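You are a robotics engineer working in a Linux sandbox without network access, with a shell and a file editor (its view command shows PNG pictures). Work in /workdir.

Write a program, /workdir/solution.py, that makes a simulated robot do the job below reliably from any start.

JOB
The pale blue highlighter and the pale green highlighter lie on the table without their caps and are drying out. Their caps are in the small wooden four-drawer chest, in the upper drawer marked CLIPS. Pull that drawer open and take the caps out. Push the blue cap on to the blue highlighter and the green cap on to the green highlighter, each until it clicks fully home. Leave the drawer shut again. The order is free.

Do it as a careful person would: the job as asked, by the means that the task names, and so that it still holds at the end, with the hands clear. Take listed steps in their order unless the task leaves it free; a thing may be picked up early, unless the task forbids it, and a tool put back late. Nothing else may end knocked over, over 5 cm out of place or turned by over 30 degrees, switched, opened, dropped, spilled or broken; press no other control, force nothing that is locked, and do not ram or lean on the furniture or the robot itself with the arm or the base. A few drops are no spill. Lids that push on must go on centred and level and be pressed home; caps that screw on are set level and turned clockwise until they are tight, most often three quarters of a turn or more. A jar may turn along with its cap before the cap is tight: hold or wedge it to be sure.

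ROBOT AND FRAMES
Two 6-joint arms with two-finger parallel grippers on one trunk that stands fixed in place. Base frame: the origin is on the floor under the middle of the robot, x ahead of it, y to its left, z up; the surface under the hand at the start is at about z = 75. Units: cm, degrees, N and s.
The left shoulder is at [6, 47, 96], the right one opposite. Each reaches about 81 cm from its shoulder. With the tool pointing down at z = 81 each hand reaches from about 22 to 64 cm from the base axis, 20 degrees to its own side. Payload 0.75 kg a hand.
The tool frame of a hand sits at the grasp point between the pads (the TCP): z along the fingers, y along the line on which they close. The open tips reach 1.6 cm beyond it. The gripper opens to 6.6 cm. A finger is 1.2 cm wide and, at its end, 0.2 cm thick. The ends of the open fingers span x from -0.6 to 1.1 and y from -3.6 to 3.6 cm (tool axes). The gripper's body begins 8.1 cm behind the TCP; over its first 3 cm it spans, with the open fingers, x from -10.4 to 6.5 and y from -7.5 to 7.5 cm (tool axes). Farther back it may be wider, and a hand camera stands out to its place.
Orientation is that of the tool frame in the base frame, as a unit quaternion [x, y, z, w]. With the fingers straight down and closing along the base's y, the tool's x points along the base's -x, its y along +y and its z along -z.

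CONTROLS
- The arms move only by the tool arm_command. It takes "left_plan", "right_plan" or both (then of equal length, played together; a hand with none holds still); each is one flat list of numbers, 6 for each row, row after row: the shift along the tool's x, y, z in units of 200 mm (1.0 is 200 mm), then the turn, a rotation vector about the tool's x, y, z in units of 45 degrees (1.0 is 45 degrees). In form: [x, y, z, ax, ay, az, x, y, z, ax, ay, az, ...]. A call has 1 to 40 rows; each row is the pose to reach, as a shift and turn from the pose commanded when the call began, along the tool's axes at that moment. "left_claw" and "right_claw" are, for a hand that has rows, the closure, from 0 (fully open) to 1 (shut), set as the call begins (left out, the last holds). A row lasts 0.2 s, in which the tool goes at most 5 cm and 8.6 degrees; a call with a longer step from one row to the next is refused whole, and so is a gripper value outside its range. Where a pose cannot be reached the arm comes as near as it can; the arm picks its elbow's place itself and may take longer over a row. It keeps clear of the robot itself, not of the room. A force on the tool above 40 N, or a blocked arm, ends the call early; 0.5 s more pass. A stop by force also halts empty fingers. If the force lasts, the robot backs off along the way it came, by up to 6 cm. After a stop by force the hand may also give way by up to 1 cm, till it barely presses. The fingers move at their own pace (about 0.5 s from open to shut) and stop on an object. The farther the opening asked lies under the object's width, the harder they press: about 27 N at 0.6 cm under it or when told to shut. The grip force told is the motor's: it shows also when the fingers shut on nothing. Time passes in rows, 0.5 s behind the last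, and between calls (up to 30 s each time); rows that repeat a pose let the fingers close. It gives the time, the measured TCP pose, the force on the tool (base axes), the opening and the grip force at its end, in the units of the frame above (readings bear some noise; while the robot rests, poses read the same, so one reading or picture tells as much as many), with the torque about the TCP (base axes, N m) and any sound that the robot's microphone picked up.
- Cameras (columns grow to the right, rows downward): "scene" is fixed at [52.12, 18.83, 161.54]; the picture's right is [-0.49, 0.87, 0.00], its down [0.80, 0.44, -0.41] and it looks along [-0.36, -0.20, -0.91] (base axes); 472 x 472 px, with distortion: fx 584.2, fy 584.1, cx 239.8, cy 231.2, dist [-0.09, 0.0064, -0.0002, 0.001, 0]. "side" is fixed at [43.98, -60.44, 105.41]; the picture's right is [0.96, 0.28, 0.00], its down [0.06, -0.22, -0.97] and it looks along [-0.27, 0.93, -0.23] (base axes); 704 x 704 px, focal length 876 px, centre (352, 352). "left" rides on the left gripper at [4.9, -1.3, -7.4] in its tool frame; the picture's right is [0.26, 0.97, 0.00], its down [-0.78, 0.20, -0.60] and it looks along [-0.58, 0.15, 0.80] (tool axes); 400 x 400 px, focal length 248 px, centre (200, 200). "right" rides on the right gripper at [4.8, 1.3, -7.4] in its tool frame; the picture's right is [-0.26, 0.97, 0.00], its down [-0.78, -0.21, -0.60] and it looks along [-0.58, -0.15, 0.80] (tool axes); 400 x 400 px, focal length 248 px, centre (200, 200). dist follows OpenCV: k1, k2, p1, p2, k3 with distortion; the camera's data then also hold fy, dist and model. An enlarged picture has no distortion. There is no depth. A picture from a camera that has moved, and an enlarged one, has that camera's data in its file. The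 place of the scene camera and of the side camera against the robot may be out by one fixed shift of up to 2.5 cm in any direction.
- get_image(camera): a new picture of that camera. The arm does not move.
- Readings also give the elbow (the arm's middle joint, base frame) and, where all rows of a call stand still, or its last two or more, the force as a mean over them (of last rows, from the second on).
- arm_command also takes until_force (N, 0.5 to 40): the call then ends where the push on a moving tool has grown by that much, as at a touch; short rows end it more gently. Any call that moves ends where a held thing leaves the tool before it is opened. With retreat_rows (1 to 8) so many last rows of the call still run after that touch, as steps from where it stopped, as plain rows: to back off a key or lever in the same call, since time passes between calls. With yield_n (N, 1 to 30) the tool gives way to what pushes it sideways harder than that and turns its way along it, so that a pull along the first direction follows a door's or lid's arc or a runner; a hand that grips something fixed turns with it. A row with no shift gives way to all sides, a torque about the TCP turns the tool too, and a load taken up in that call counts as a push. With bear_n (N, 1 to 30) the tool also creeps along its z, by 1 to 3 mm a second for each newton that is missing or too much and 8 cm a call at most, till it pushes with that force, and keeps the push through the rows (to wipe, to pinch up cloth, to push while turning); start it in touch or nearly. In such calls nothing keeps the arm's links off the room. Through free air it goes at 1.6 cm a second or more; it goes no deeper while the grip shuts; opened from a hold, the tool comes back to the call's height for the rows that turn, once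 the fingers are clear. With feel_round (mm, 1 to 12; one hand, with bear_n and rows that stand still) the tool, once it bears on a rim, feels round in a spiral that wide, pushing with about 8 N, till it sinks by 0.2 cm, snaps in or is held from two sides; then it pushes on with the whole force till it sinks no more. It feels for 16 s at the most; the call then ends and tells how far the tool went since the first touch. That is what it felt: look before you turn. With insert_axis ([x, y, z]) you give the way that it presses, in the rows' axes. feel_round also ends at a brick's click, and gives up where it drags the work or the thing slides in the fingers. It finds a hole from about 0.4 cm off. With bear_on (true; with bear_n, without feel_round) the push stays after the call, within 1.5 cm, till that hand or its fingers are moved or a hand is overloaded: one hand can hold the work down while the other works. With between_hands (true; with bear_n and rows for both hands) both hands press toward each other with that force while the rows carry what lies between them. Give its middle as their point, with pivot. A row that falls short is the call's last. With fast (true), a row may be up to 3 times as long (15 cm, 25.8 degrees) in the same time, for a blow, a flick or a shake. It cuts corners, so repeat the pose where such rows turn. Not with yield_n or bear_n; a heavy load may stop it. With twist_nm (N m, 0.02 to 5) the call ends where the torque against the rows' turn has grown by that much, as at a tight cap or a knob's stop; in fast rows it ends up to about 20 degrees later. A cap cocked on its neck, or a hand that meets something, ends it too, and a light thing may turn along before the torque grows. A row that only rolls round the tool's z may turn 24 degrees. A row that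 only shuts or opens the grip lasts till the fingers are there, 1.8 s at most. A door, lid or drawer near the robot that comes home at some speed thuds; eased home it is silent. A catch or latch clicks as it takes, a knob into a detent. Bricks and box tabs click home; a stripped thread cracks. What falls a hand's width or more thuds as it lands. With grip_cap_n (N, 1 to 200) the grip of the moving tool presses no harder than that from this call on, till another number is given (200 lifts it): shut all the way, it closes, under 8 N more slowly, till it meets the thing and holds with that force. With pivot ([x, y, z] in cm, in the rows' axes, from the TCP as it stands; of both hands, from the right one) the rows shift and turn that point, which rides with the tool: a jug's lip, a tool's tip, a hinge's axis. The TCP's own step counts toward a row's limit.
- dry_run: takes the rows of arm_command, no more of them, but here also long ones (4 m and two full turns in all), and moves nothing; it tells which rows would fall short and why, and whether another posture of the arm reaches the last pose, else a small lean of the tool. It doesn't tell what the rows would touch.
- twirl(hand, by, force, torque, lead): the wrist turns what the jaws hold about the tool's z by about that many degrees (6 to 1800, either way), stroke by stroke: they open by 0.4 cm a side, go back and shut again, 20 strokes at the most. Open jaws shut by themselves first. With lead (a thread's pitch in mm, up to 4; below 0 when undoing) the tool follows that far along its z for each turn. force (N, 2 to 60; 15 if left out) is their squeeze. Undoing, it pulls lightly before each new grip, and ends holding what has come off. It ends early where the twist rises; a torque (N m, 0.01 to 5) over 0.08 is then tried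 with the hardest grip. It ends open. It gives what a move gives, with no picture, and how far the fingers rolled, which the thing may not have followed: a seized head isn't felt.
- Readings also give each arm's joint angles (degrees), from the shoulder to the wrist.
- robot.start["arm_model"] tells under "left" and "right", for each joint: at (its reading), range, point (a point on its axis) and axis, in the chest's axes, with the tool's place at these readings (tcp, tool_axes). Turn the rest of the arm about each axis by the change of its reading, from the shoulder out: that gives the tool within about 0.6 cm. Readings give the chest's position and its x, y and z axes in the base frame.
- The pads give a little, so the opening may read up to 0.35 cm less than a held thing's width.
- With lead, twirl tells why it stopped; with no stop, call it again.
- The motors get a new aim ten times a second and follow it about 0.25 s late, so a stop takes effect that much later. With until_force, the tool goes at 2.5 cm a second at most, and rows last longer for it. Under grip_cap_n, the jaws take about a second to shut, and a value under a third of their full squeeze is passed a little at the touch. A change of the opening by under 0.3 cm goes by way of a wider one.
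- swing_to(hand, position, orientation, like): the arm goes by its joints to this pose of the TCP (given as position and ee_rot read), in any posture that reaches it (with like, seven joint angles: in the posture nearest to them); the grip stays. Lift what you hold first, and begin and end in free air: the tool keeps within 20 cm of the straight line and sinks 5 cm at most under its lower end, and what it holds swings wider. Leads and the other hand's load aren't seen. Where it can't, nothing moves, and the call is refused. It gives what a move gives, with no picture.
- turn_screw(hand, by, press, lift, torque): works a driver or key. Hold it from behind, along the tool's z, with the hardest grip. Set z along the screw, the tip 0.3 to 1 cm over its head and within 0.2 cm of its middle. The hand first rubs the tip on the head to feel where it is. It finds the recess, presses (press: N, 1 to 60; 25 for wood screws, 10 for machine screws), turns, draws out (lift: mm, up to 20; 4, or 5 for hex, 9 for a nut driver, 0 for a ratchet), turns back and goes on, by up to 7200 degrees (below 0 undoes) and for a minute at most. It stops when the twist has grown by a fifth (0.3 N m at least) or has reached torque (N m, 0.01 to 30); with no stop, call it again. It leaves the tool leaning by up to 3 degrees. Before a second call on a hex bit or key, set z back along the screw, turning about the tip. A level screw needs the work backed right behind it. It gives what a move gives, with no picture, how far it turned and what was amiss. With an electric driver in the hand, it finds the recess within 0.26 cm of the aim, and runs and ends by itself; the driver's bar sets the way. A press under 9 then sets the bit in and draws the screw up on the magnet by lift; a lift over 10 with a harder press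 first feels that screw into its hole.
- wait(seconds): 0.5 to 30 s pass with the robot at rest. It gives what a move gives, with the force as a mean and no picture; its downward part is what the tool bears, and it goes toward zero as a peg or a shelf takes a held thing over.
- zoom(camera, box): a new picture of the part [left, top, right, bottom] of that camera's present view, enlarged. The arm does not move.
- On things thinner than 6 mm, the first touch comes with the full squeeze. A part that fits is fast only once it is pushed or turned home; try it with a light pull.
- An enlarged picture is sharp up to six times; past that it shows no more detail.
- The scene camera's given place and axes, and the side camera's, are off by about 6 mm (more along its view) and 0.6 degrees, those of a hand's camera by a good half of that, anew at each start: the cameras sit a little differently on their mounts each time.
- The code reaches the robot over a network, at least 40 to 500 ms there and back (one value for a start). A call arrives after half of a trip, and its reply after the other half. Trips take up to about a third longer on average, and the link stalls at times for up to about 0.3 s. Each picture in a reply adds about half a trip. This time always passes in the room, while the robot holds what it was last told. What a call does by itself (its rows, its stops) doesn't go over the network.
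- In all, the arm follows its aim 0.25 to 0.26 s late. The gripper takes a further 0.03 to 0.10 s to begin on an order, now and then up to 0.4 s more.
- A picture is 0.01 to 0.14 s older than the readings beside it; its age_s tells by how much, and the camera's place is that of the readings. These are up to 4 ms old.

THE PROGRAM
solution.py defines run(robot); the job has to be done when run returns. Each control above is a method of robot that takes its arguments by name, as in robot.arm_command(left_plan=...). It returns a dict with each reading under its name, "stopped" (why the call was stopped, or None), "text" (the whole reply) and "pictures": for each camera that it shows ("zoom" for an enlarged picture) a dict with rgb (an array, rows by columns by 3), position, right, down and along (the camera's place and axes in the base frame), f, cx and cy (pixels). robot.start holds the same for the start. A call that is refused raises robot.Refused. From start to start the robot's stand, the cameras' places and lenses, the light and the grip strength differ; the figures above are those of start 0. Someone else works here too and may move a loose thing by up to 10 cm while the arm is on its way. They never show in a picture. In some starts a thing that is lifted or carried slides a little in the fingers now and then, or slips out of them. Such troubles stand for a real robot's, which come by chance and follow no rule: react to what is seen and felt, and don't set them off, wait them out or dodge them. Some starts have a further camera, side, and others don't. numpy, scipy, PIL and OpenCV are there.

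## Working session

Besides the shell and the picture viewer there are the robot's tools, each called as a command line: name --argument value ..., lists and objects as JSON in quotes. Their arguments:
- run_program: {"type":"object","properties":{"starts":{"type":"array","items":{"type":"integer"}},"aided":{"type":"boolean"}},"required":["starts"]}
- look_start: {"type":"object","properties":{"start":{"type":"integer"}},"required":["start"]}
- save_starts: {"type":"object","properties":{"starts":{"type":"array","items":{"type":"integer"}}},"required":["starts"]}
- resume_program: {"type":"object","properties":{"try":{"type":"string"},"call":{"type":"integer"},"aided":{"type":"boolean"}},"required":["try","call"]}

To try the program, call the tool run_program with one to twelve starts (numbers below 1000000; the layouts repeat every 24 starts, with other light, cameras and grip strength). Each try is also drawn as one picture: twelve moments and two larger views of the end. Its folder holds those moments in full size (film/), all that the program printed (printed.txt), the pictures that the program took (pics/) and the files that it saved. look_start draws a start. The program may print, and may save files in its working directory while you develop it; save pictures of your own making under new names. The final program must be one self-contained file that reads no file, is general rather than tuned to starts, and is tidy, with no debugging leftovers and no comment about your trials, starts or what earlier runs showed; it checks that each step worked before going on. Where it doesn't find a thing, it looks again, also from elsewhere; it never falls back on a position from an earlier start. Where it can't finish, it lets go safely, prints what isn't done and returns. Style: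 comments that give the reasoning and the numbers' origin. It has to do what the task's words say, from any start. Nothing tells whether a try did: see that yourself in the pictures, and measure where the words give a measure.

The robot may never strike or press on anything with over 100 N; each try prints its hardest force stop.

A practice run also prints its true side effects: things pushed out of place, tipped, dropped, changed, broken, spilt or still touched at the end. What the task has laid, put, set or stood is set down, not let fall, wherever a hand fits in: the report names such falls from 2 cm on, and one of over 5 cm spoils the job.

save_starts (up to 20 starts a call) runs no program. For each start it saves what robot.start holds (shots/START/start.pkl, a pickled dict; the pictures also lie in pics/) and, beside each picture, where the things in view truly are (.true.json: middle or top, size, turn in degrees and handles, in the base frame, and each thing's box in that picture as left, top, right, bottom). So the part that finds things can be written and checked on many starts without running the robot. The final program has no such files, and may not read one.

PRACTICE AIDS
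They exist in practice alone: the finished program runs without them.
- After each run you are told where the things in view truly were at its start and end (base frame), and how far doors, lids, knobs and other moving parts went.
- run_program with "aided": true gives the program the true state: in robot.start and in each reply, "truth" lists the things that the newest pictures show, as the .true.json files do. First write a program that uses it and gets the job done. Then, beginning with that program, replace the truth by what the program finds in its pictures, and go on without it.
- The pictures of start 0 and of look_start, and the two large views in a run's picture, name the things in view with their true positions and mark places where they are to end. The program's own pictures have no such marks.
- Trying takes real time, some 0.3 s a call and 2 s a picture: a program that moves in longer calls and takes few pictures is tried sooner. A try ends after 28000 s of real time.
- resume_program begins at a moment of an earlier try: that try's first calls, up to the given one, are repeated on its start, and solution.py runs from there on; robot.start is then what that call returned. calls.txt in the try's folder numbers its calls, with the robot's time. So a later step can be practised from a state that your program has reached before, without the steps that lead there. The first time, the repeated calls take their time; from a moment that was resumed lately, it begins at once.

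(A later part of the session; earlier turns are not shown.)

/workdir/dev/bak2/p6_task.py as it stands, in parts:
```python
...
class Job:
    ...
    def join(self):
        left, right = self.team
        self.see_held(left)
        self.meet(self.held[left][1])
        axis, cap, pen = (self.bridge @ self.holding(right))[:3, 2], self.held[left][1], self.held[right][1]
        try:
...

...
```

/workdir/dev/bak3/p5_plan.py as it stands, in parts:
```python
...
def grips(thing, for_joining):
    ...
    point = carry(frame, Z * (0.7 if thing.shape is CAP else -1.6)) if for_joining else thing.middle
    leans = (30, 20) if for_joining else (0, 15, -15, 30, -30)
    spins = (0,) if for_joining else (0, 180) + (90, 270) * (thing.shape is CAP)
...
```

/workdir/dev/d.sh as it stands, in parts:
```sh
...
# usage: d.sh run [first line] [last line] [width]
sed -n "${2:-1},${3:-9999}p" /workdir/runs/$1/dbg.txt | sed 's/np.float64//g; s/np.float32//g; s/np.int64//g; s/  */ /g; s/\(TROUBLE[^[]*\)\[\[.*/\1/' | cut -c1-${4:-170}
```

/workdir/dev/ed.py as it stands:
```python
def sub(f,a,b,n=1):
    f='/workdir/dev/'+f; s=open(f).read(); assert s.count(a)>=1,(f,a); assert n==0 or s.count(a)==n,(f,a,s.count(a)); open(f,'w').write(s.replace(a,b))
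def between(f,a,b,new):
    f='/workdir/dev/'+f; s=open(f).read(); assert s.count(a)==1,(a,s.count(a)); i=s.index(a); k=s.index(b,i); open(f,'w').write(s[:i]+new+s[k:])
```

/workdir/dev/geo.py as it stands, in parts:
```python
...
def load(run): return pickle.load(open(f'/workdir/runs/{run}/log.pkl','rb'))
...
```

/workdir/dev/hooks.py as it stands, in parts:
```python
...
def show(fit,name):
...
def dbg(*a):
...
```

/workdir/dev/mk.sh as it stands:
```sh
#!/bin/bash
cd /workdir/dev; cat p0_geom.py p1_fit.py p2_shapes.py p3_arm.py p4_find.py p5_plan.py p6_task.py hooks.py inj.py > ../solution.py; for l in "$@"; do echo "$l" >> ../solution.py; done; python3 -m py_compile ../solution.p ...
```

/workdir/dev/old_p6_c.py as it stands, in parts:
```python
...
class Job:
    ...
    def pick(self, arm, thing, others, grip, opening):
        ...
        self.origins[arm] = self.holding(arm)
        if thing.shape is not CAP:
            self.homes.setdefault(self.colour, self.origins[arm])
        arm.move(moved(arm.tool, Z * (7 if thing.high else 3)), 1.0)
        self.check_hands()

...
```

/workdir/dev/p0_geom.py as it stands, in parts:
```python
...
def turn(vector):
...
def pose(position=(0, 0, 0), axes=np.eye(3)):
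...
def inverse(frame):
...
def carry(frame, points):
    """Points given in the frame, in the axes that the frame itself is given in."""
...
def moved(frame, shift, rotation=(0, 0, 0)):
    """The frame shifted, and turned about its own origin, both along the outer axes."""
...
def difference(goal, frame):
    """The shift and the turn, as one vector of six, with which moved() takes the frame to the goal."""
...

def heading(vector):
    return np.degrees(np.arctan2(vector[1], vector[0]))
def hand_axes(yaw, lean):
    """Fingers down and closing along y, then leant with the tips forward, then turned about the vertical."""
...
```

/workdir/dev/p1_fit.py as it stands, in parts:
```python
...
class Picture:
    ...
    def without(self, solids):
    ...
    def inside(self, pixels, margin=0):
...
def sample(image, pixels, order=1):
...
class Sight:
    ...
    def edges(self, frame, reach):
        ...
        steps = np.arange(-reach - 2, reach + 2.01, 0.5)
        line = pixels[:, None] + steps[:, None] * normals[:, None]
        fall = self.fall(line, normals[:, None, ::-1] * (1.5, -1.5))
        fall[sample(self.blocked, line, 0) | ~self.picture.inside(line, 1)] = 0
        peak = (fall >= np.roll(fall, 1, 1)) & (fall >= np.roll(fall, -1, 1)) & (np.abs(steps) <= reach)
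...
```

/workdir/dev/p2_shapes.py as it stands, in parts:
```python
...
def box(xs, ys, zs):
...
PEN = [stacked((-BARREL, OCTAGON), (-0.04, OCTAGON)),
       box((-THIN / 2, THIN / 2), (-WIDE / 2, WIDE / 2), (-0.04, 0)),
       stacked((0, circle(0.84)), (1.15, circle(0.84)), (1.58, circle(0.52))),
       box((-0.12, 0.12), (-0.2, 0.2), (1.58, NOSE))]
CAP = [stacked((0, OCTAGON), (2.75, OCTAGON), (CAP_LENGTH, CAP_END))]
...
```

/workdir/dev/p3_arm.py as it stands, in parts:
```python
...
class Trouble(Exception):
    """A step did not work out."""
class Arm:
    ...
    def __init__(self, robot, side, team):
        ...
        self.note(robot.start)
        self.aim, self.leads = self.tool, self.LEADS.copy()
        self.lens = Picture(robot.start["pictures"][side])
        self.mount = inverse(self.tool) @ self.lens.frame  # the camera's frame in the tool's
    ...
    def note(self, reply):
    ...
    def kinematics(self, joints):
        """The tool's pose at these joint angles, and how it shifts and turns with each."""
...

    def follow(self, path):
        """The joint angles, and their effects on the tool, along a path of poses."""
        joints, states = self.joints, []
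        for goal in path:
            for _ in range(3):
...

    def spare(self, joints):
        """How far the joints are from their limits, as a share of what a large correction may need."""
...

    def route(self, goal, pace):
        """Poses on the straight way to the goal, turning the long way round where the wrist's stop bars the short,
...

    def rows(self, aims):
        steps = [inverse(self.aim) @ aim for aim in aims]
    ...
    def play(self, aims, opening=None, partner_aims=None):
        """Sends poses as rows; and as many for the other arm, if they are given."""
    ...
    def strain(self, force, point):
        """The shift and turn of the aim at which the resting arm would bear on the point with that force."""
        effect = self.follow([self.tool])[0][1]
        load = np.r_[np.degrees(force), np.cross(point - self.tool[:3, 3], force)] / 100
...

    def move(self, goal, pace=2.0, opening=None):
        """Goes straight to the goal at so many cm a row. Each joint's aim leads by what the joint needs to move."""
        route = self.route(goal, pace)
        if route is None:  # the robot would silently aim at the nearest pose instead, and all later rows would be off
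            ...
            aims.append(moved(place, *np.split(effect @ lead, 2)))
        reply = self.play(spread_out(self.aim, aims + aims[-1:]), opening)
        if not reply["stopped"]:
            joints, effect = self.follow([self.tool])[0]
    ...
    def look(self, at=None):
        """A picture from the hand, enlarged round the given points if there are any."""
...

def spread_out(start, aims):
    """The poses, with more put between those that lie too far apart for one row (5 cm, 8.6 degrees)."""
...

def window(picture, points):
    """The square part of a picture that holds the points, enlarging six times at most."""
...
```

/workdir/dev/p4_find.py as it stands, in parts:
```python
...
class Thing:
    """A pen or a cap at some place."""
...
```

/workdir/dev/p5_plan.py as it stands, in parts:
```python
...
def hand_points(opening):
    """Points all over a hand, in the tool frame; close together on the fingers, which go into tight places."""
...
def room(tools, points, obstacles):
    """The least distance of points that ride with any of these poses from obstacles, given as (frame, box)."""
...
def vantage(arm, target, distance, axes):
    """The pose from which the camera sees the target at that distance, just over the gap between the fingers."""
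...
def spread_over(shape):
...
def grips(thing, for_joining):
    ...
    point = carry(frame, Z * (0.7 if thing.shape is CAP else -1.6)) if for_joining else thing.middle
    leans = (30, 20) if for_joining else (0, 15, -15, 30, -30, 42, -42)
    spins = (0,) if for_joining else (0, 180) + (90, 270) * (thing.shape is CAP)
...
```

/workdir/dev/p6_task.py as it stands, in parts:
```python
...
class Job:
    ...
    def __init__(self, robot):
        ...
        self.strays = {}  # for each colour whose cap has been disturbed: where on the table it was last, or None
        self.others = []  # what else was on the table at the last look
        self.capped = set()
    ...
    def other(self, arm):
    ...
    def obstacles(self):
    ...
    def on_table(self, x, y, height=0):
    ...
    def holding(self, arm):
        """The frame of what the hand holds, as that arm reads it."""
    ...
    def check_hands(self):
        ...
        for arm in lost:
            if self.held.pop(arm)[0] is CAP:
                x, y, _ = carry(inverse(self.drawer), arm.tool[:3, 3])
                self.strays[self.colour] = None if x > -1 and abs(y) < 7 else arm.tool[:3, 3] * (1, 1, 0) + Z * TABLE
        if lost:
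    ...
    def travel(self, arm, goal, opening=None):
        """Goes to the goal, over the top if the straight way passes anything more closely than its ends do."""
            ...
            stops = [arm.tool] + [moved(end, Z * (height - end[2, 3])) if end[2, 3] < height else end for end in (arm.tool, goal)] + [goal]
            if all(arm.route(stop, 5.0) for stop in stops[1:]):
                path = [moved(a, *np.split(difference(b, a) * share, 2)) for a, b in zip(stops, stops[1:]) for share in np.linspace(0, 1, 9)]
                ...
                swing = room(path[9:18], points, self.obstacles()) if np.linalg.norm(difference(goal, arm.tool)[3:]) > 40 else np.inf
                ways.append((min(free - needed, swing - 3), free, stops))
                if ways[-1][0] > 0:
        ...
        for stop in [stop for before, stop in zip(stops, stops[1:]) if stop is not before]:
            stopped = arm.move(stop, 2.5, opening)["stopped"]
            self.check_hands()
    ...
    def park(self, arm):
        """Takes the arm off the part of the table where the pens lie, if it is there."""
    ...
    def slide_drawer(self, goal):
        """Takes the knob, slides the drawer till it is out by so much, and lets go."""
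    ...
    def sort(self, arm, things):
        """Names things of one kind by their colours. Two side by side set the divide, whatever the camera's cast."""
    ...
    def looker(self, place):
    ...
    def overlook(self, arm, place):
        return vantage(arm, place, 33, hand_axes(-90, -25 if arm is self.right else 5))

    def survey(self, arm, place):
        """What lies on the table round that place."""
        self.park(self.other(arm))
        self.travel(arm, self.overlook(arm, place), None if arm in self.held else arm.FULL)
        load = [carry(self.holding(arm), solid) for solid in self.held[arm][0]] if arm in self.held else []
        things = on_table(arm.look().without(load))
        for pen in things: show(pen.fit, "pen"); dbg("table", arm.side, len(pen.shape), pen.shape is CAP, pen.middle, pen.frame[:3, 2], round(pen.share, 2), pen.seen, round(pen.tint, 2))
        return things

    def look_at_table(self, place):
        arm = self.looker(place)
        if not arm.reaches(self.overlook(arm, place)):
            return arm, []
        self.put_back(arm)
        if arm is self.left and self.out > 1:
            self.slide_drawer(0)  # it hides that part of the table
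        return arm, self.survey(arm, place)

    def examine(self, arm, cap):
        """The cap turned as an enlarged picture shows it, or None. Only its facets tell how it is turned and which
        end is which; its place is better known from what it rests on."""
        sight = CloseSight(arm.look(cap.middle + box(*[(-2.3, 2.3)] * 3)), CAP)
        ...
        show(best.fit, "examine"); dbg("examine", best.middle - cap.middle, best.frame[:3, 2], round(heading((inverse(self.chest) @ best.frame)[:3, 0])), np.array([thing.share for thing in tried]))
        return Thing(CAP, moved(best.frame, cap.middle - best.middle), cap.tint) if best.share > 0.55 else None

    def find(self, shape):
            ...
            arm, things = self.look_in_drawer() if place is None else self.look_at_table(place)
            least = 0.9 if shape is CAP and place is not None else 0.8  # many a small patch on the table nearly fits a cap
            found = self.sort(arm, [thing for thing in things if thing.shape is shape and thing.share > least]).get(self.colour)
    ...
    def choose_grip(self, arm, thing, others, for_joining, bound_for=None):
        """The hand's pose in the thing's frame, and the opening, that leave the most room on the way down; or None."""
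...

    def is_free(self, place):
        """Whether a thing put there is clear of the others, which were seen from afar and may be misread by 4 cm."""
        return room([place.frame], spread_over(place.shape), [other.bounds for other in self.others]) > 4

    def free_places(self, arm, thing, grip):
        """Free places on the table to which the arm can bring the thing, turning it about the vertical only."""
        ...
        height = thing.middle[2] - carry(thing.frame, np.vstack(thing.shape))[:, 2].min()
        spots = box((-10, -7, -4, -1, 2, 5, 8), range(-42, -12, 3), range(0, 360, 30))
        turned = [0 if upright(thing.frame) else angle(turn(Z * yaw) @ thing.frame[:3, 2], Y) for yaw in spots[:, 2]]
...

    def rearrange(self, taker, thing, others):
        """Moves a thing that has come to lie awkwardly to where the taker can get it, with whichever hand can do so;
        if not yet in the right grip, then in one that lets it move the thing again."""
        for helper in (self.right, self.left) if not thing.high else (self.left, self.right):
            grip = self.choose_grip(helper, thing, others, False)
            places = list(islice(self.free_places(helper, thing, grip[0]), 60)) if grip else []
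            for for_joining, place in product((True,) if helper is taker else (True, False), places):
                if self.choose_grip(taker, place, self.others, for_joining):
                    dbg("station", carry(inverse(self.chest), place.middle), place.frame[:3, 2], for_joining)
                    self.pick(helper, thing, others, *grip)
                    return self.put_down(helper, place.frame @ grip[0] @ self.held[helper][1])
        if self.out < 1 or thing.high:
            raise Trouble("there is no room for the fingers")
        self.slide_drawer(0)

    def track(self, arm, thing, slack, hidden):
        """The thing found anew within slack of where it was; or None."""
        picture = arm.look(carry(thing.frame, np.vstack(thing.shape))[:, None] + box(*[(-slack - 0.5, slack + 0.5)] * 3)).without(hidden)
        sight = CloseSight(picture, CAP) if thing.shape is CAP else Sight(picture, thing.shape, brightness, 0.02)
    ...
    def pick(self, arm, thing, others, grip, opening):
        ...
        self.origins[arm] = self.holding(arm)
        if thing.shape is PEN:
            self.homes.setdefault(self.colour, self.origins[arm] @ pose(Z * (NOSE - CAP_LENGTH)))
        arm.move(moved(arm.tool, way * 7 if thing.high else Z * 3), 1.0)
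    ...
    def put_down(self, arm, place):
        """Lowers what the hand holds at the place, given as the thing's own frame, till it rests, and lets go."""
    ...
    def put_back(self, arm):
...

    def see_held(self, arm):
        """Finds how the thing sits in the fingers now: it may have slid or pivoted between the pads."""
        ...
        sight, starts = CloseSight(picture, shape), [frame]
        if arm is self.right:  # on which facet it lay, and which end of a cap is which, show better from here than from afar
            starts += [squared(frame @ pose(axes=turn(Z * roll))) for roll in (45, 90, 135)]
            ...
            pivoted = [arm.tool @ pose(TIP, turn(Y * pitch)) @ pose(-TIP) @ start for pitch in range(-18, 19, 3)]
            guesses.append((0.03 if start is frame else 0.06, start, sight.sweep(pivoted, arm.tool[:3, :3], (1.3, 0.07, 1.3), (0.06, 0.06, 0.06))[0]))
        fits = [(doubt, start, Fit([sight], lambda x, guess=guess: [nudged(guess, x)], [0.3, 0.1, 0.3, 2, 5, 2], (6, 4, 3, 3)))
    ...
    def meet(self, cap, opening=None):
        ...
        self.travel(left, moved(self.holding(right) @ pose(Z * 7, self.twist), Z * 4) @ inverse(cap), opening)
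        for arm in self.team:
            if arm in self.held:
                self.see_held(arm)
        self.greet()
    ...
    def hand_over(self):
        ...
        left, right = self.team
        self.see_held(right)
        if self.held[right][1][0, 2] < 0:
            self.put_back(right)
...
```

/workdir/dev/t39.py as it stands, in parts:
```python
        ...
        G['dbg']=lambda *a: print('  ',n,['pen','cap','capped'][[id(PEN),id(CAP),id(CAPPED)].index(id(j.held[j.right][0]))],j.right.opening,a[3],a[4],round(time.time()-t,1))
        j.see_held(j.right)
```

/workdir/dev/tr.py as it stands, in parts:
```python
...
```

```bash
cd /workdir/dev; cat > /tmp/e.py <<'EOF'
import sys; sys.path.insert(0,'/workdir/dev')
from ed import *
sub('p6_task.py','def see_held(self, arm):','def see_held(self, arm, fresh=False):')
sub('p6_task.py','        if arm is self.right:  # on which facet','        if fresh:  # on which facet')
sub('p6_task.py','(1.3, 0.07, 1.3), (0.06, 0.06, 0.06))[0]))','(1.3, 0.08, 1.3), (0.08, 0.08, 0.08))[0]))')
sub('p6_task.py','''        self.see_held(right)
        if self.held[right][1][0, 2] < 0:''','''        self.see_held(right, fresh=True)
        if self.held[right][1][0, 2] < 0:''')
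sub('p6_task.py','''        for arm in self.team:
            self.see_held(arm)
        self.meet(self.held[left][1])''','''        self.see_held(left)
        self.see_held(right, fresh=True)
        self.meet(self.held[left][1])''')
sub('t39.py','j.see_held(j.right)','j.see_held(j.right,True)')
EOF
python3 /tmp/e.py; python3 t39.py 15 029_start4 | grep -v capped | head -12; cat > t38.py <<'EOF'
from rp import *
import time
G=globals(); j,rb,log=setup(G,sys.argv[1]); n=int(sys.argv[2]); rb.seek(n); arm=getattr(j,log[n-1][1]['camera']); arm.still=True
things=on_table(arm.look()); cap=max([t for t in things if t.shape is CAP],key=lambda t:t.share); others=j.others=[t for t in things if t is not cap]
cap=j.examine(arm,cap); print(carry(inverse(j.chest),cap.middle),j.out,[carry(inverse(j.chest),t.middle) for t in others])
j.colour='blue'
for helper in j.team:
    g=j.choose_grip(helper,cap,others,False)
    if g:
        P=list(j.free_places(helper,cap,g[0])); print(helper.side,len(P))
        for p in P[:12]: print(carry(inverse(j.chest),p.middle),p.frame[:3,2],bool(j.choose_grip(j.right,p,others,True)),bool(j.choose_grip(j.right,p,others,False)))
EOF
python3 t38.py 029_start3 209; grep "table\|examine\|TROUBLE\|station\|grip " ../runs/029_start13/dbg.txt | sed 's/np.float[0-9]*//g; s/np.int64//g; s/array//g; s/[(),]//g; s/  */ /g; s/\(TROUBLE[^[]*\)\[\[.*/\1/' | cut -c1-125 | sed -n '6,18p'
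```

```text
029_start4
   95 pen 1.39 [0.8  0.77 0.62 0.55 0.5 ] [280] 5.0
   113 pen 1.38 [0.75 0.75 0.52 0.5  0.5 ] [289] 4.9
   192 cap 1.36 [0.86 0.88 0.63 0.67 0.59 0.78 0.66 0.68 0.6 ] [137] 3.6
   227 cap 1.36 [0.84 0.82 0.75 0.63 0.6  0.72 0.69 0.61 0.62] [170] 3.8
   266 cap 1.36 [0.71 0.71 0.51 0.56 0.48 0.66 0.42 0.55 0.49] [148] 3.4
   309 pen 1.39 [0.78 0.81 0.54 0.5  0.58] [297] 5.1
   339 pen 1.39 [0.82 0.76 0.59 0.51 0.5 ] [283] 5.5
   440 pen 1.39 [0.79 0.78 0.51 0.46 0.46] [318] 5.0
   465 pen 1.3 [0.74 0.75 0.84 0.68 0.72] [329] 4.8
   489 pen 1.27 [0.73 0.72 0.9  0.53 0.8 ] [319] 4.8
   509 pen 1.27 [0.76 0.75 0.91 0.6  0.82] [321] 5.2
210 examine [-0.18 0.31 0.89] [ 0.24 -0.97 0.03] 15 [0.46 0.65 0.55 0.43 0.56 0.66 0.88 0.65]
[-7.76 -4.11  0.61] 0.0031849662811377125 [array([ -5.07, -26.25,   0.45]), array([  5.31, -25.96,   0.29])]
210 grip left ((np.float64(0.0), np.float64(42.0), np.float64(0.0)), np.float64(0.79)) 3.4
left 0
[98 t=129] TROUBLE practice drop greet
[101 t=138] TROUBLE it slipped out of the left hand 
[121 t=172] table right 4 False [ 30.81 -11.91 75.9 ] [-0.03 1. -0. ] 1.0 46 0.1
[124 t=177] table right 4 False [ 31.42 -11.47 75.97] [-0.07 1. 0. ] 0.93 45 0.1
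[124 t=177] table right 4 False [ 41.97 -12.4 75.66] [-0.1 -1. -0. ] 0.74 46 -0.18
[147 t=222] table left 1 True [25.77 9.06 75.81] [ 0.59 0.81 -0. ] 1.0 22 0.05
[147 t=222] table left 4 False [ 31.93 -14.15 75.6 ] [-0.05 1. -0.02] 1.0 17 0.04
[147 t=222] table left 1 True [ 42.1 -10.99 75.64] [ 0.16 0.99 -0.01] 0.77 13 -0.09
[148 t=222] examine [-0.06 -0.1 -0.29] [-0.59 -0.81 0.03] -73 [0.88 0.69 0.67 0.71 0.94 0.74 0.67 0.74]
[148 t=222] grip left 180.0 -15.0 0.0 0.46 3.4
[148 t=222] grip right 90.0 30.0 10.0 0.26 5.5
[148 t=222] station [-10.03 -14.99 1.01] [ 0.99 -0.11 0.03] False
[184 t=288] table right 4 False [ 30.84 -11.74 76. ] [-0.03 1. -0.01] 1.0 44 0.04
```

```bash
cd /workdir/dev; cat >> t38.py <<'EOF'
helper=j.left; g=j.choose_grip(helper,cap,others,False)[0]
for x,y in ((-10,-15),(-10,-18),(-7,-15),(-13,-15),(-13,-9),(-10,-33)):
  out=[]
  for yaw in range(0,360,30):
    place=Thing(CAP,pose(j.on_table(x,y,.6),turn(Z*yaw))@pose(-cap.middle)@cap.frame); r=helper.route(place.frame@g,5.)
    out.append(f"{int(j.is_free(place))}/{room([place.frame@g],hand_points(4),j.obstacles()):.0f}/"+('-' if r is None else f"{helper.spare(r[1][-1][0]):.1f},{r[1][-1][0][4]:.0f}"))
  print(x,y,' '.join(out))
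EOF
python3 t38.py 029_start3 209 | tail -6;  grep "table\|examine\|TROUBLE\|station\|grip " ../runs/029_start13/dbg.txt | sed 's/np.float[0-9]*//g; s/np.int64//g; s/array//g; s/[(),]//g; s/  */ /g; s/\(TROUBLE[^[]*\)\[\[.*/\1/' | cut -c1-125 | sed -n '19,26p'; python3 tr.py 029_start13 | grep cap | head -12 | cut -c1-100
```

```text
-10 -15 1/1/1.6,-10 1/-5/1.5,18 1/-6/1.0,43 1/-6/0.2,72 1/-5/- 1/0/- 1/3/- 1/1/- 1/-2/- 1/-4/- 1/-4/0.5,62 1/-2/1.2,34
-10 -18 0/1/1.4,-8 0/-5/1.3,19 0/-6/0.7,46 0/-6/- 0/-5/- 0/0/- 0/5/- 0/3/- 0/0/- 0/-4/- 0/-4/0.2,64 0/-2/1.0,34
-7 -15 0/0/1.5,-11 0/-2/1.4,15 0/-3/1.0,42 1/-3/0.1,71 0/-2/- 0/3/- 0/3/- 0/-1/- 0/-3/- 1/-5/- 0/-5/0.3,66 0/-4/1.1,37
-13 -15 1/-2/1.7,10 1/-8/1.6,20 1/-9/1.1,45 1/-9/0.2,73 1/-8/- 1/-3/- 1/2/- 1/3/- 1/-1/- 1/-4/- 1/-2/0.7,58 1/0/1.4,31
-13 -9 1/-2/1.3,17 1/-8/1.6,22 1/-9/1.6,41 1/-9/0.9,65 1/-8/0.1,90 1/-3/- 1/2/- 1/-1/- 1/-3/- 1/-4/0.4,80 1/-2/1.2,56 1/-0/1.7,33
-10 -33 0/0/- 0/-5/- 0/-6/- 0/-6/- 0/-6/- 0/-0/- 0/5/- 0/8/- 0/11/- 0/9/- 0/2/- 0/2/-
[184 t=288] table right 1 True [26.16 -0.22 75.83] [-0.98 0.18 0. ] 1.0 21 0.04
[185 t=288] examine [ 0.49 -0.38 1.58] [ 0.98 -0.19 -0.03] 77 [0.78 0.67 0.46 0.46 0.9 0.53 0.5 0.62]
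[185 t=288] grip left 180.0 0.0 -10.0 0.46 3.4
[185 t=288] TROUBLE there is no room for the fingers 
[190 t=310] table right 4 False [ 30.84 -11.77 76.01] [-0.03 1. -0.01] 1.0 44 0.07
[190 t=310] table right 1 True [26.1 -0.23 75.83] [ 0.98 -0.19 -0. ] 1.0 21 0.04
[191 t=310] examine [ 0.59 -0.3 1.61] [ 0.98 -0.19 -0.04] 80 [0.91 0.68 0.48 0.58 0.72 0.69 0.5 0.68]
[191 t=310] grip left 180.0 0.0 -10.0 0.52 3.4
99 [('cap', (26.5, 8.8, 75.6), 31.0, 90)]
165 [('cap', (26.4, 8.8, 75.7), -129.0, 89)]
172 [('cap', (27.8, -3.1, 77.9), -66.0, 88)]
173 [('cap', (27.7, -3.0, 77.5), -68.0, 88)]
174 [('cap', (27.7, -2.9, 76.8), -69.0, 89)]
175 [('cap', (27.7, -2.8, 76.1), -69.0, 89)]
176 [('cap', (27.7, -2.9, 75.7), -69.0, 89)]
177 [('cap', (27.7, -3.0, 75.7), -67.0, 88)]
179 [('cap', (27.8, -3.0, 75.6), 173.0, 90)]
352 [('ter', (42.6, -15.7, 77.0), -104.0, 87), ('cap', (42.3, -10.4, 77.3), 45.0, 87)]
353 [('ter', (42.5, -15.8, 76.2), -98.0, 87), ('cap', (42.2, -10.4, 76.5), 47.0, 87)]
354 [('ter', (42.5, -15.7, 75.9), -98.0, 87), ('cap', (42.2, -10.4, 76.2), 48.0, 87)]
```

```bash
cd /workdir/dev; awk -F'[][ ]' '$2>=226 && $2<=268' ../runs/029_start7/dbg.txt | grep -v "miss\|track\|table" | sed 's/np.float[0-9]*//g; s/np.int64//g; s/array//g; s/[(),]//g; s/  */ /g; s/\(TROUBLE[^[]*\)\[\[.*/\1/' | cut -c1-150 | head -30; python3 - <<'EOF'
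import pickle
st,log=pickle.load(open('/workdir/runs/029_start7/log.pkl','rb'))
r=[r for k,a,r in log if 'left_position' in r][-1]
print([r[k] for k in ('left_position','left_ee_rot','left_joint angles','right_position','right_ee_rot')])
EOF
cat ../runs/02[3-9]_*/dbg.txt | grep "examine" | python3 -c "
import sys,re
v=[]
for l in sys.stdin:
    b=re.findall(r'\[([^\]]*)\]',l); z=float(b[2].split()[2]); v.append((abs(z)>.7,max(map(float,b[-1].split()))))
print(sorted(s for u,s in v if u)); print(sorted(s for u,s in v if not u))"
```

```text
[226 t=351] examine [0.16 0.19 1.14] [-0.8 -0.61 0.02] -51 [0.79 0.6 0.54 0.59 0.81 0.68 0.88 0.69]
[226 t=351] grip right 0.0 20.0 -10.0 0.52 2.4
[226 t=351] travel right 3.0 [5.4]
[229 t=362] realign [[0.01 0.09 0.5 ] 1.0 38 -0.02 [-0.01 0.08 0.34] 1.0 38 -0.02 [0.04 0.1 0.72] 1.0 38 -0.02 [0.05 0.11 0.81] 1.0 39 -0.02 [-0.88 -0
[240 t=374] shut 1.12
[243 t=377] held right [ 0.19 -0.02 0.38 -0.79 6.47 -1.04] [0.78 0.85 0.66] [176]
[243 t=377] meet [-10. -31. 13. 0. 25. 4.]
[243 t=377] travel right 2.2 [2.5 2.5 2.5 2.5]
[246 t=391] travel left 3.0 [5.7]
[249 t=400] held right [ 0.08 0.02 -0.32 -1.42 -12.13 0.2 ] [0.76 0.86 0.72] [177]
[250 t=400] greet [-0.01 -0.79 0.06 -0.59 -0.6 -0.12] [0.89] [273]
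[261 t=418] shut 1.37
[263 t=422] travel left -0.3 []
[263 t=422] TROUBLE there is no free way for the left arm 
[265 t=424] travel left -0.4 []
[265 t=424] TROUBLE there is no free way for the left arm 
[267 t=426] travel left -0.4 []
[267 t=426] TROUBLE there is no free way for the left arm 
[[33.69, -5.55, 88.28], [0.743, -0.45, 0.046, 0.492], [46.5, 44.0, 0.0, 76.0, 70.1, 58.7, 124.8], [31.19, -16.43, 87.44], [0.66, 0.593, 0.458, 0.05]]
[0.4, 0.48, 0.5, 0.53, 0.58, 0.61, 0.62, 0.63, 0.64, 0.66, 0.68, 0.7, 0.71, 0.71, 0.71, 0.73, 0.73, 0.73, 0.73, 0.73, 0.74, 0.74, 0.74, 0.75, 0.75, 0.76, 0.76, 0.76, 0.76, 0.77, 0.78, 0.78, 0.78, 0.78, 0.79, 0.79, 0.81, 0.81, 0.82, 0.82, 0.83, 0.83, 0.83, 0.83, 0.84, 0.84, 0.84, 0.84, 0.84, 0.84, 0.85, 0.85, 0.86, 0.86, 0.86, 0.87, 0.87, 0.87, 0.87, 0.87, 0.88, 0.88, 0.88, 0.89, 0.89, 0.89, 0.9, 0.9, 0.9, 0.91, 0.91, 0.91, 0.93, 0.93, 0.93, 0.96, 0.97, 0.97, 0.97, 0.97]
[0.72, 0.79, 0.79, 0.8, 0.8, 0.81, 0.81, 0.81, 0.81, 0.82, 0.82, 0.82, 0.83, 0.83, 0.83, 0.84, 0.85, 0.85, 0.86, 0.86, 0.86, 0.87, 0.87, 0.87, 0.87, 0.88, 0.88, 0.89, 0.89, 0.89, 0.89, 0.9, 0.9, 0.9, 0.91, 0.91, 0.91, 0.91, 0.91, 0.91, 0.91, 0.91, 0.93, 0.93, 0.94, 0.94, 0.95, 0.95, 0.96, 0.96, 0.96, 0.97, 0.97, 0.99, 0.99]
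```

```bash
cd /workdir/dev; cat > t40.py <<'EOF'
from rp import *
G=globals(); j,rb,log=setup(G,'029_start7'); rb.seek(261)
for k,a,r in log[:263]:
    if 'left_position' in r:
        for arm in j.team: arm.note(r)
L=j.left; goal=pose(j.on_table(-8,-3,24),hand_axes(-90,0)); sh,ro=np.split(difference(goal,L.tool),2); print(sh,ro)
for jt,_ in L.follow([moved(L.tool,sh*s,ro*s) for s in np.linspace(0,1,16)])[::3]: print(jt.round(),L.spare(jt))
print(j.right.joints)
EOF
python3 t40.py; grep -A12 "267 t=426\] TROUBLE" ../runs/029_start7/dbg.txt | cut -c1-100 | tail -8;  tail -4 ../runs/029_start7/dbg.txt | cut -c1-100
```

```text
[273 t=433]    travel left -0.4 []
[273 t=433] TROUBLE there is no free way for the left arm [[37.8, -9.5, 75.6, -17.0, 90], [48.7, -9.
[275 t=435]    travel left -0.4 []
[275 t=435] TROUBLE there is no free way for the left arm [[37.8, -9.5, 75.6, -17.0, 90], [48.7, -9.
[275 t=435]    travel right 2.1 []
[275 t=435] TROUBLE there is no free way for the right arm [[37.8, -9.5, 75.6, -17.0, 90], [48.7, -9
[277 t=437]    travel right 2.1 []
[277 t=437] TROUBLE there is no free way for the right arm [[37.8, -9.5, 75.6, -17.0, 90], [48.7, -9
[277 t=437]    travel right 2.1 []
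[277 t=437] TROUBLE there is no free way for the right arm [[37.8, -9.5, 75.6, -17.0, 90], [48.7, -9
[279 t=440]    travel right 2.0 []
[279 t=440] TROUBLE there is no free way for the right arm [[37.8, -9.5, 75.6, -17.0, 90], [48.7, -9Traceback (most recent call last):
  File "/workdir/dev/t40.py", line 2, in <module>
    G=globals(); j,rb,log=setup(G,'029_start7'); rb.seek(261)
                                                 ~~~~~~~^^^^^
  File "/workdir/dev/rp.py", line 16, in seek
    S=pickle.load(open(f,'rb')); t=S[min(k for k in S if k>=n)]
                                     ~~~^^^^^^^^^^^^^^^^^^^^^^
ValueError: min() iterable argument is empty
```

```bash
cd /workdir/dev; sed -i 's/rb.seek(261)/rb.seek(255)/' t40.py; cat >> t40.py <<'EOF'
L=j.right; goal=pose(j.on_table(-4,-50,18),hand_axes(-90,0)); sh,ro=np.split(difference(goal,L.tool),2); print(sh,ro)
for jt,_ in L.follow([moved(L.tool,sh*s,ro*s) for s in np.linspace(0,1,16)])[::3]: print(jt.round(),L.spare(jt))
EOF
python3 t40.py
```

```text
[ 1.48 18.98  9.59] [ 51.55  61.48 133.89]
[ 47.  44.  75.  71.  60. 126.] 1.2881446105142809
[ 47.  29.  94.  71.  42. 150.] 0.8386737606851242
[ 50.  19. 101.  48.  30. 199.] -1.390861720424239
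[ 52.  13.  99.  12.  38. 260.] -4.167233532223127
[ 52.  14.  90.   0.  60. 295.] -5.788992648177325
[ 49.  18.  79.  -0.  83. 319.] -6.875892028272357
[  60.5    6.7  143.4 -139.9   32.1  -70.1]
[  6.5  -18.24   4.58] [-36.71  44.66   5.16]
[  60.    7.  143. -140.   32.  -70.] 0.8345051028116541
[  51.   -2.  142. -120.   11.  -99.] 0.8872160890677121
[  41.   -6.  137.  -30.   12. -189.] -0.9425004321909373
[  34.   -5.  130.    4.   33. -237.] -3.1409827953689726
[  27.   -2.  121.    3.   50. -244.] -3.44208102752366
[  22.    3.  112.    0.   65. -248.] -3.6357936447264207
```

```bash
cd /workdir/dev; cat > /tmp/e.py <<'EOF'
import sys; sys.path.insert(0,'/workdir/dev')
from ed import *
sub('p0_geom.py','''def heading(vector):''','''def line(start, goal, pace, swing):
    """Poses on the straight way from start to goal, so many cm and degrees apart at most."""
    shift, rotation = np.split(difference(goal, start), 2)
    count = int(np.ceil(max(np.linalg.norm(shift) / pace, np.linalg.norm(rotation) / swing, 1)))
    return [moved(start, shift * share, rotation * share) for share in np.linspace(0, 1, count + 1)]


def heading(vector):''')
sub('p1_fit.py','''        line = pixels[:, None] + steps[:, None] * normals[:, None]
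        fall = self.fall(line, normals[:, None, ::-1] * (1.5, -1.5))
        fall[sample(self.blocked, line, 0) | ~self.picture.inside(line, 1)] = 0''','''        across = pixels[:, None] + steps[:, None] * normals[:, None]
        fall = self.fall(across, normals[:, None, ::-1] * (1.5, -1.5))
        fall[sample(self.blocked, across, 0) | ~self.picture.inside(across, 1)] = 0''')
between('p3_arm.py','def spread_out(start, aims):','def window(','')
sub('p3_arm.py','''        reply = self.play(spread_out(self.aim, aims + aims[-1:]), opening)
''','''        # A row may go 5 cm and 8.6 degrees at most.
        reply = self.play([row for a, b in zip([self.aim] + aims, aims + aims[-1:]) for row in line(a, b, 4.5, 8)[1:]], opening)
''')
sub('p3_arm.py','''        self.aim, self.leads = self.tool, self.LEADS.copy()
''','''        self.aim, self.leads, self.first_joints = self.tool, self.LEADS.copy(), self.joints
''')
sub('p3_arm.py','''    def follow(self, path):
        """The joint angles, and their effects on the tool, along a path of poses."""
        joints, states = self.joints, []
''','''    def follow(self, path, joints):
        """The joint angles, and their effects on the tool, along a path of poses that begins at these angles."""
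        states = []
''')
sub('p3_arm.py','self.follow([self.tool])[0]','self.state()',0)
sub('p3_arm.py','''    def spare(self, joints):''','''    def state(self):
        return self.follow([self.tool], self.joints)[0]

    def spare(self, joints):''')
between('p3_arm.py','    def route(self, goal, pace):','    def rows(self, aims):','''    def unwinding(self, joints, goal, pace):
        """Poses on which all joints turn evenly to where the first posture would lead, with the hand rolled beforehand."""
        tool, effect = self.kinematics(self.first_joints)
        end = self.first_joints + np.r_[np.zeros(5), heading(goal[:3, 0] @ tool[:3, :3]) * (effect[3:, 5] @ tool[:3, 2])]
        end = (self.follow(line(self.kinematics(end)[0], goal, 8, 12), end)[-1][0] + 180) % 360 - 180
        count = int(np.abs((end - joints) * (2.5 / pace, 2.5 / pace, 2.5 / pace, 1, 1, 1)).sum() / 7) + 2
        return [self.kinematics(between)[0] for between in np.linspace(joints, end, count)]

    def route(self, goal, pace, roundabout=False, start=None):
        """Poses on the way to the goal and the joints' states there; or None. The way is straight, unless a joint's
        stop bars that and a roundabout way is allowed. It begins where the arm is, or at start: (pose, joint angles)."""
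        tool, joints = start or (self.tool, self.joints)
        for straight in (True, False)[:1 + roundabout]:
            path = line(tool, goal, pace, 6) if straight else self.unwinding(joints, goal, pace)
            states = self.follow(path, joints)
            spares = np.array([self.spare(state[0]) for state in states])
            if (spares > min(spares[0] - 0.02, 0)).all() and np.abs(difference(goal, self.kinematics(states[-1][0])[0])).max() < 0.5:
                return path, states
        return None

    def reaches(self, goal, spare=0.0):
        """Whether the arm gets there with that much to spare; and with the wrist bent, or it would move coarsely."""
        route = self.route(goal, 5.0, True)
        return route is not None and min(self.spare(route[1][-1][0]), abs(route[1][-1][0][4]) / 30) > spare

    def legs(self, stops):
        """The poses on the ways from stop to stop; or None."""
        start, paths = (self.tool, self.joints), []
        for stop in stops:
            route = self.route(stop, 2.5, True, start)
            if route is None:
                return None
            start = stop, route[1][-1][0]
            paths.append(route[0])
        return paths

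''')
sub('p3_arm.py','''    def move(self, goal, pace=2.0, opening=None):
        """Goes straight to the goal at so many cm a row. Each joint's aim leads by what the joint needs to move."""
        route = self.route(goal, pace)''','''    def move(self, goal, pace=2.0, opening=None, roundabout=False):
        """Goes to the goal at so many cm a row. Each joint's aim leads by what the joint needs to move."""
        route = self.route(goal, pace, roundabout)''')
between('p6_task.py','            if all(arm.route(stop, 5.0) for stop in stops[1:]):','                ways.append(','''            legs = arm.legs(stops[1:])
            if legs:
                free = room(sum(legs, []), points, obstacles)
                # Turning far, the hand's body swings wide; so the way across must then be well clear.
                swing = room(legs[1], points, self.obstacles()) if np.linalg.norm(difference(goal, arm.tool)[3:]) > 40 else np.inf
''')
sub('p6_task.py','stopped = arm.move(stop, 2.5, opening)["stopped"]','stopped = arm.move(stop, 2.5, opening, True)["stopped"]')
sub('p5_plan.py','(0, 15, -15, 30, -30, 42, -42)','(0, 15, -15, 30, -30)')
EOF
python3 /tmp/e.py; cat > t40.py <<'EOF'
from rp import *
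import time
G=globals(); j,rb,log=setup(G,'029_start7'); rb.seek(255)
for k,a,r in log[:263]:
    if 'left_position' in r:
        for arm in j.team: arm.note(r)
for L,goal in ((j.left,pose(j.on_table(-8,-3,24),hand_axes(-90,0))),(j.right,pose(j.on_table(-4,-50,18),hand_axes(-90,0)))):
    t=time.time(); p,s=L.route(goal,2.5,True); print(len(p),time.time()-t)
    for a,(jt,_) in list(zip(p,s))[::10]: print(a[:3,3],a[:3,2],jt.round(),L.spare(jt))
    L.move=lambda *a: print('move',a[0][:3,3]) or {'stopped':None}
    t=time.time(); j.travel(L,goal); print(time.time()-t)
import glob
J=[]
for d in glob.glob('/workdir/runs/02[56]_*'):
    st,lg=loadlog(d.split('/')[-1]); J+=[r['left_joint angles']+r['right_joint angles'] for k,a,r in lg if 'left_position' in r]
J=np.array(J); print(J.min(0),J.max(0))
EOF
python3 t40.py
```

```text
43 0.056791067123413086
[33.63 -5.91 89.45] [-0.38 -0.78 -0.5 ] [ 47.  44.  75.  70.  60. 126.] 1.2933333333333399
[31.86 -2.51 91.08] [-0.42 -0.62 -0.66] [47. 38. 76. 54. 65. 86.] 1.663223725589493
[31.6   1.79 92.69] [-0.37 -0.44 -0.82] [48. 31. 77. 37. 71. 47.] 1.693114124900898
[32.7   6.7  94.89] [-0.24 -0.24 -0.94] [49. 25. 78. 20. 76.  7.] 1.7230045254158322
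[34.71 11.99 98.18] [-0.04 -0.04 -1.  ] [ 49.  19.  79.   3.  82. -33.] 1.7528949267102951
254 travel left -0.3 [np.float64(-1.8), np.float64(-0.5), np.float64(0.0), np.float64(0.0), np.float64(0.0)]
move [ 33.69  -5.9  105.41]
move [ 35.17  13.08 105.41]
move [35.17 13.08 99.  ]
0.637333869934082
63 0.06073713302612305
[ 31.56 -15.71  88.5 ] [ 0.68  0.5  -0.53] [  60.    7.  143. -140.   32.  -70.] 0.8363636363636388
[ 38.25 -20.58  91.14] [ 0.84  0.24 -0.49] [  54.    6.  138. -117.   37.  -41.] 0.9886330824186346
[ 42.11 -26.95  92.44] [ 0.85 -0.06 -0.52] [ 48.   5. 133. -95.  43. -11.] 1.1409025551987808
[ 42.96 -32.81  92.44] [ 0.72 -0.3  -0.62] [ 42.   5. 128. -72.  48.  18.] 1.2931720257114456
[ 41.61 -36.42  91.74] [ 0.49 -0.4  -0.78] [ 36.   4. 123. -50.  53.  47.] 1.4454414933968436
[ 39.52 -36.93  91.37] [ 0.23 -0.32 -0.92] [ 30.   4. 118. -27.  59.  77.] 1.5977109592686536
[ 38.16 -34.67  92.5 ] [ 0.03 -0.06 -1.  ] [ 23.   3. 113.  -4.  64. 106.] 1.7499804240818957
254 travel right 2.5 [np.float64(2.8), np.float64(2.8)]
move [ 31.56 -15.75  92.42]
move [ 38.06 -33.99  93.  ]
0.31744956970214844
[ 15.7 -17.7   0.   28.4 -44.3  15.9 -64.5  14.2   0.3   0.   52.   -9.1  15.1 -34.8] [ 90.3  57.2   0.  123.6  65.1  95.1 166.5  58.5  49.5   0.  144.2 119.7  79.1 144.3]
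```

```bash
cd /workdir/dev; cat > /tmp/e.py <<'EOF'
import sys; sys.path.insert(0,'/workdir/dev')
from ed import *
between('p6_task.py','    def rearrange(self, taker, thing, others):','    def track(','''    def rearrange(self, taker, thing, others):
        """Moves a thing that has come to lie awkwardly to where the taker can get it, with whichever hand can do so.
        If there is no such place within reach, it goes to a more open one first."""
        moves = []
        for helper in (self.right, self.left) if not thing.high else (self.left, self.right):
            grip = self.choose_grip(helper, thing, others, False)
            moves += [(helper, grip, place) for place in islice(self.free_places(helper, thing, grip[0]), 60)] if grip else []
        move = next((move for move in moves if self.choose_grip(taker, move[2], self.others, True)), None)
        if not move and self.out > 1 and not thing.high:
            return self.slide_drawer(0)
        if not moves:
            raise Trouble("there is no room for the fingers")
        helper, grip, place = move or moves[self.chance.integers(min(len(moves), 4))]
        dbg("station", helper.side, carry(inverse(self.chest), place.middle), place.frame[:3, 2], bool(move), len(moves))
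        self.pick(helper, thing, others, *grip)
        self.put_down(helper, place.frame @ grip[0] @ self.held[helper][1])

''')
sub('p6_task.py','''        """Whether a thing put there is clear of the others, which were seen from afar and may be misread by 4 cm."""
        return room([place.frame], spread_over(place.shape), [other.bounds for other in self.others]) > 4''','''        """Whether a thing put there is clear of the others, which were seen from afar and may be misread by 3 cm."""
        return room([place.frame], spread_over(place.shape), [other.bounds for other in self.others + list(self.pens.values())]) > 3''')
sub('p6_task.py','spots = box((-10, -7, -4, -1, 2, 5, 8), range(-42, -12, 3), range(0, 360, 30))','spots = box((-10.5, -8, -5, -2.5, 0, 3, 6, 9), range(-42, 0, 3), range(0, 360, 30))')
sub('p6_task.py','''        return vantage(arm, place, 33, hand_axes(-90, -25 if arm is self.right else 5))
''','''        """A pose from which the camera looks down on the place as steeply as the arm's reach allows; or None."""
        poses = (vantage(arm, place, 33, hand_axes(-90, lean)) for lean in (-25, -10, 5))
        return next(filter(arm.reaches, poses), None)
''')
between('p6_task.py','    def survey(self, arm, place):','    def examine(','''    def survey(self, arm, place):
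        """What lies on the table round that place."""
        overlook = self.overlook(arm, place)
        if overlook is None:
            return []
        self.park(self.other(arm))
        self.travel(arm, overlook, None if arm in self.held else arm.FULL)
        load = [carry(self.holding(arm), solid) for solid in self.held[arm][0]] if arm in self.held else []
        things = on_table(arm.look().without(load))
        for pen in things: show(pen.fit, "pen"); dbg("table", arm.side, len(pen.shape), pen.shape is CAP, pen.middle, pen.frame[:3, 2], round(pen.share, 2), pen.seen, round(pen.tint, 2))
        self.pens.update(self.sort(arm, [thing for thing in things if thing.shape is not CAP and thing.share > 0.9]))
        return things

    def look_at_table(self, place):
        arm = self.looker(place)
        self.put_back(arm)
        if arm is self.left and self.out > 1:
            self.slide_drawer(0)  # it hides that part of the table
        return arm, self.survey(arm, place)

''')
sub('p6_task.py','''        self.others = []  #''','''        self.pens = {}  # for each colour whose pen is on the table: how it was last seen
        self.others = []  #''')
sub('p6_task.py','''        if thing.shape is PEN:
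            self.homes''','''        if thing.shape is not CAP:
            self.pens.pop(self.colour, None)
        if thing.shape is PEN:
            self.homes''')
sub('p6_task.py','''        if self.held.pop(arm)[0] is CAP:
            self.strays[self.colour] = place[:3, 3]
''','''        shape, _ = self.held.pop(arm)
        if shape is CAP:
            self.strays[self.colour] = place[:3, 3]
        else:
            self.pens[self.colour] = Thing(shape, place)
''')
sub('p6_task.py','least = 0.9 if shape is CAP and place is not None else 0.8','least = 0.85 if shape is CAP and place is not None else 0.8')
sub('p6_task.py','cap.tint) if best.share > 0.55 else None','cap.tint) if best.share > (0.55 if cap.high else 0.7) else None')
sub('p6_task.py','if self.choose_grip(taker, move[2], self.others, True)','if self.choose_grip(taker, move[2], self.neighbours(thing), True)')
sub('p6_task.py','''    def is_free(self, place):''','''    def neighbours(self, thing):
        """What lies on the table besides that thing: what the last look showed, and pens that it may have missed."""
        return self.others + [pen for colour, pen in self.pens.items() if colour != self.colour or thing.shape is CAP]

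    def is_free(self, place):''')
sub('p6_task.py','for other in self.others + list(self.pens.values())]) > 3','for other in self.neighbours(place)]) > 3')
EOF
python3 /tmp/e.py; python3 t38.py 029_start3 209 | head -20;  python3 t38.py 029_start13 184 | head -8 | cut -c1-200; ./mk.sh '_inject("greet","left")'
```

```text
210 examine [-0.18 0.31 0.89] [ 0.24 -0.97 0.03] 15 [0.46 0.65 0.55 0.43 0.56 0.66 0.88 0.65]
[-7.76 -4.11  0.61] 0.0031849662811377125 [array([ -5.07, -26.25,   0.45]), array([  5.31, -25.96,   0.29])]
210 grip left ((np.float64(180.0), np.float64(0.0), np.float64(-20.0)), np.float64(0.52)) 3.4
left 6
[ -7.98 -15.01   0.8 ] [ 0.24 -0.97  0.03] False False
[ -7.98 -12.01   0.83] [ 0.69 -0.72  0.03] False False
[ -7.98 -12.01   0.83] [ 0.24 -0.97  0.03] False False
[-7.98 -9.01  0.85] [ 0.24 -0.97  0.03] False False
[-7.98 -6.01  0.88] [ 0.24 -0.97  0.03] False False
[-7.98 -3.01  0.91] [ 0.24 -0.97  0.03] False False
210 grip left ((np.float64(180.0), np.float64(0.0), np.float64(-20.0)), np.float64(0.52)) 3.4
-10 -15 1/-1/0.5,66 1/-1/- 1/2/- 1/-1/- 1/-1/- 1/-4/- 1/-1/- 1/-1/- 1/0/0.9,42 1/-1/1.4,33 1/-3/1.3,36 1/-2/1.0,49
-10 -18 0/-1/- 0/-1/- 0/3/- 0/0/- 1/0/- 1/-2/- 0/-0/- 0/-0/- 0/0/0.9,46 0/-1/1.1,37 1/-3/1.0,41 1/-2/0.6,54
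-7 -15 1/2/0.3,67 1/2/- 1/1/- 1/-3/- 1/-3/- 1/-5/- 1/-3/- 1/-3/- 1/-2/0.8,46 1/0/1.2,35 1/-1/1.2,37 1/1/0.9,50
-13 -15 1/-3/0.6,66 1/-3/- 1/-0/- 1/2/- 1/0/- 1/-1/- 1/2/- 1/-0/- 1/-1/1.0,39 1/-4/1.5,30 1/-5/1.4,35 1/-4/1.1,48
-13 -9 1/-3/1.3,55 1/-3/0.9,70 1/-0/0.5,82 1/1/0.3,88 1/-3/0.4,86 1/-1/0.7,77 1/0/- 1/-0/- 1/-1/0.5,33 1/-4/2.0,23 1/-5/1.9,26 1/-4/1.7,39
-10 -33 1/-1/- 0/-1/- 0/3/- 0/5/- 0/5/- 1/6/- 1/5/- 0/1/- 0/0/- 0/-2/- 0/-4/- 1/-2/-
185 examine [ 0.49 -0.38 1.58] [ 0.98 -0.19 -0.03] 77 [0.78 0.67 0.46 0.46 0.9 0.53 0.5 0.62]
[-11.88 -12.86   1.09] 0.06653381537977487 [array([ -7.24, -24.39,   1.56])]
185 grip left ((np.float64(180.0), np.float64(0.0), np.float64(-10.0)), np.float64(0.46)) 3.4
left 4
[ -8.03 -11.99   1.05] [ 0.33 -0.94 -0.03] False False
[-8.03 -8.99  1.02] [ 0.33 -0.94 -0.03] False False
[-8.03 -5.99  0.98] [-0.19 -0.98 -0.03] False False
[-8.03 -2.99  0.95] [-0.19 -0.98 -0.03] False False
1851 ../solution.py
```

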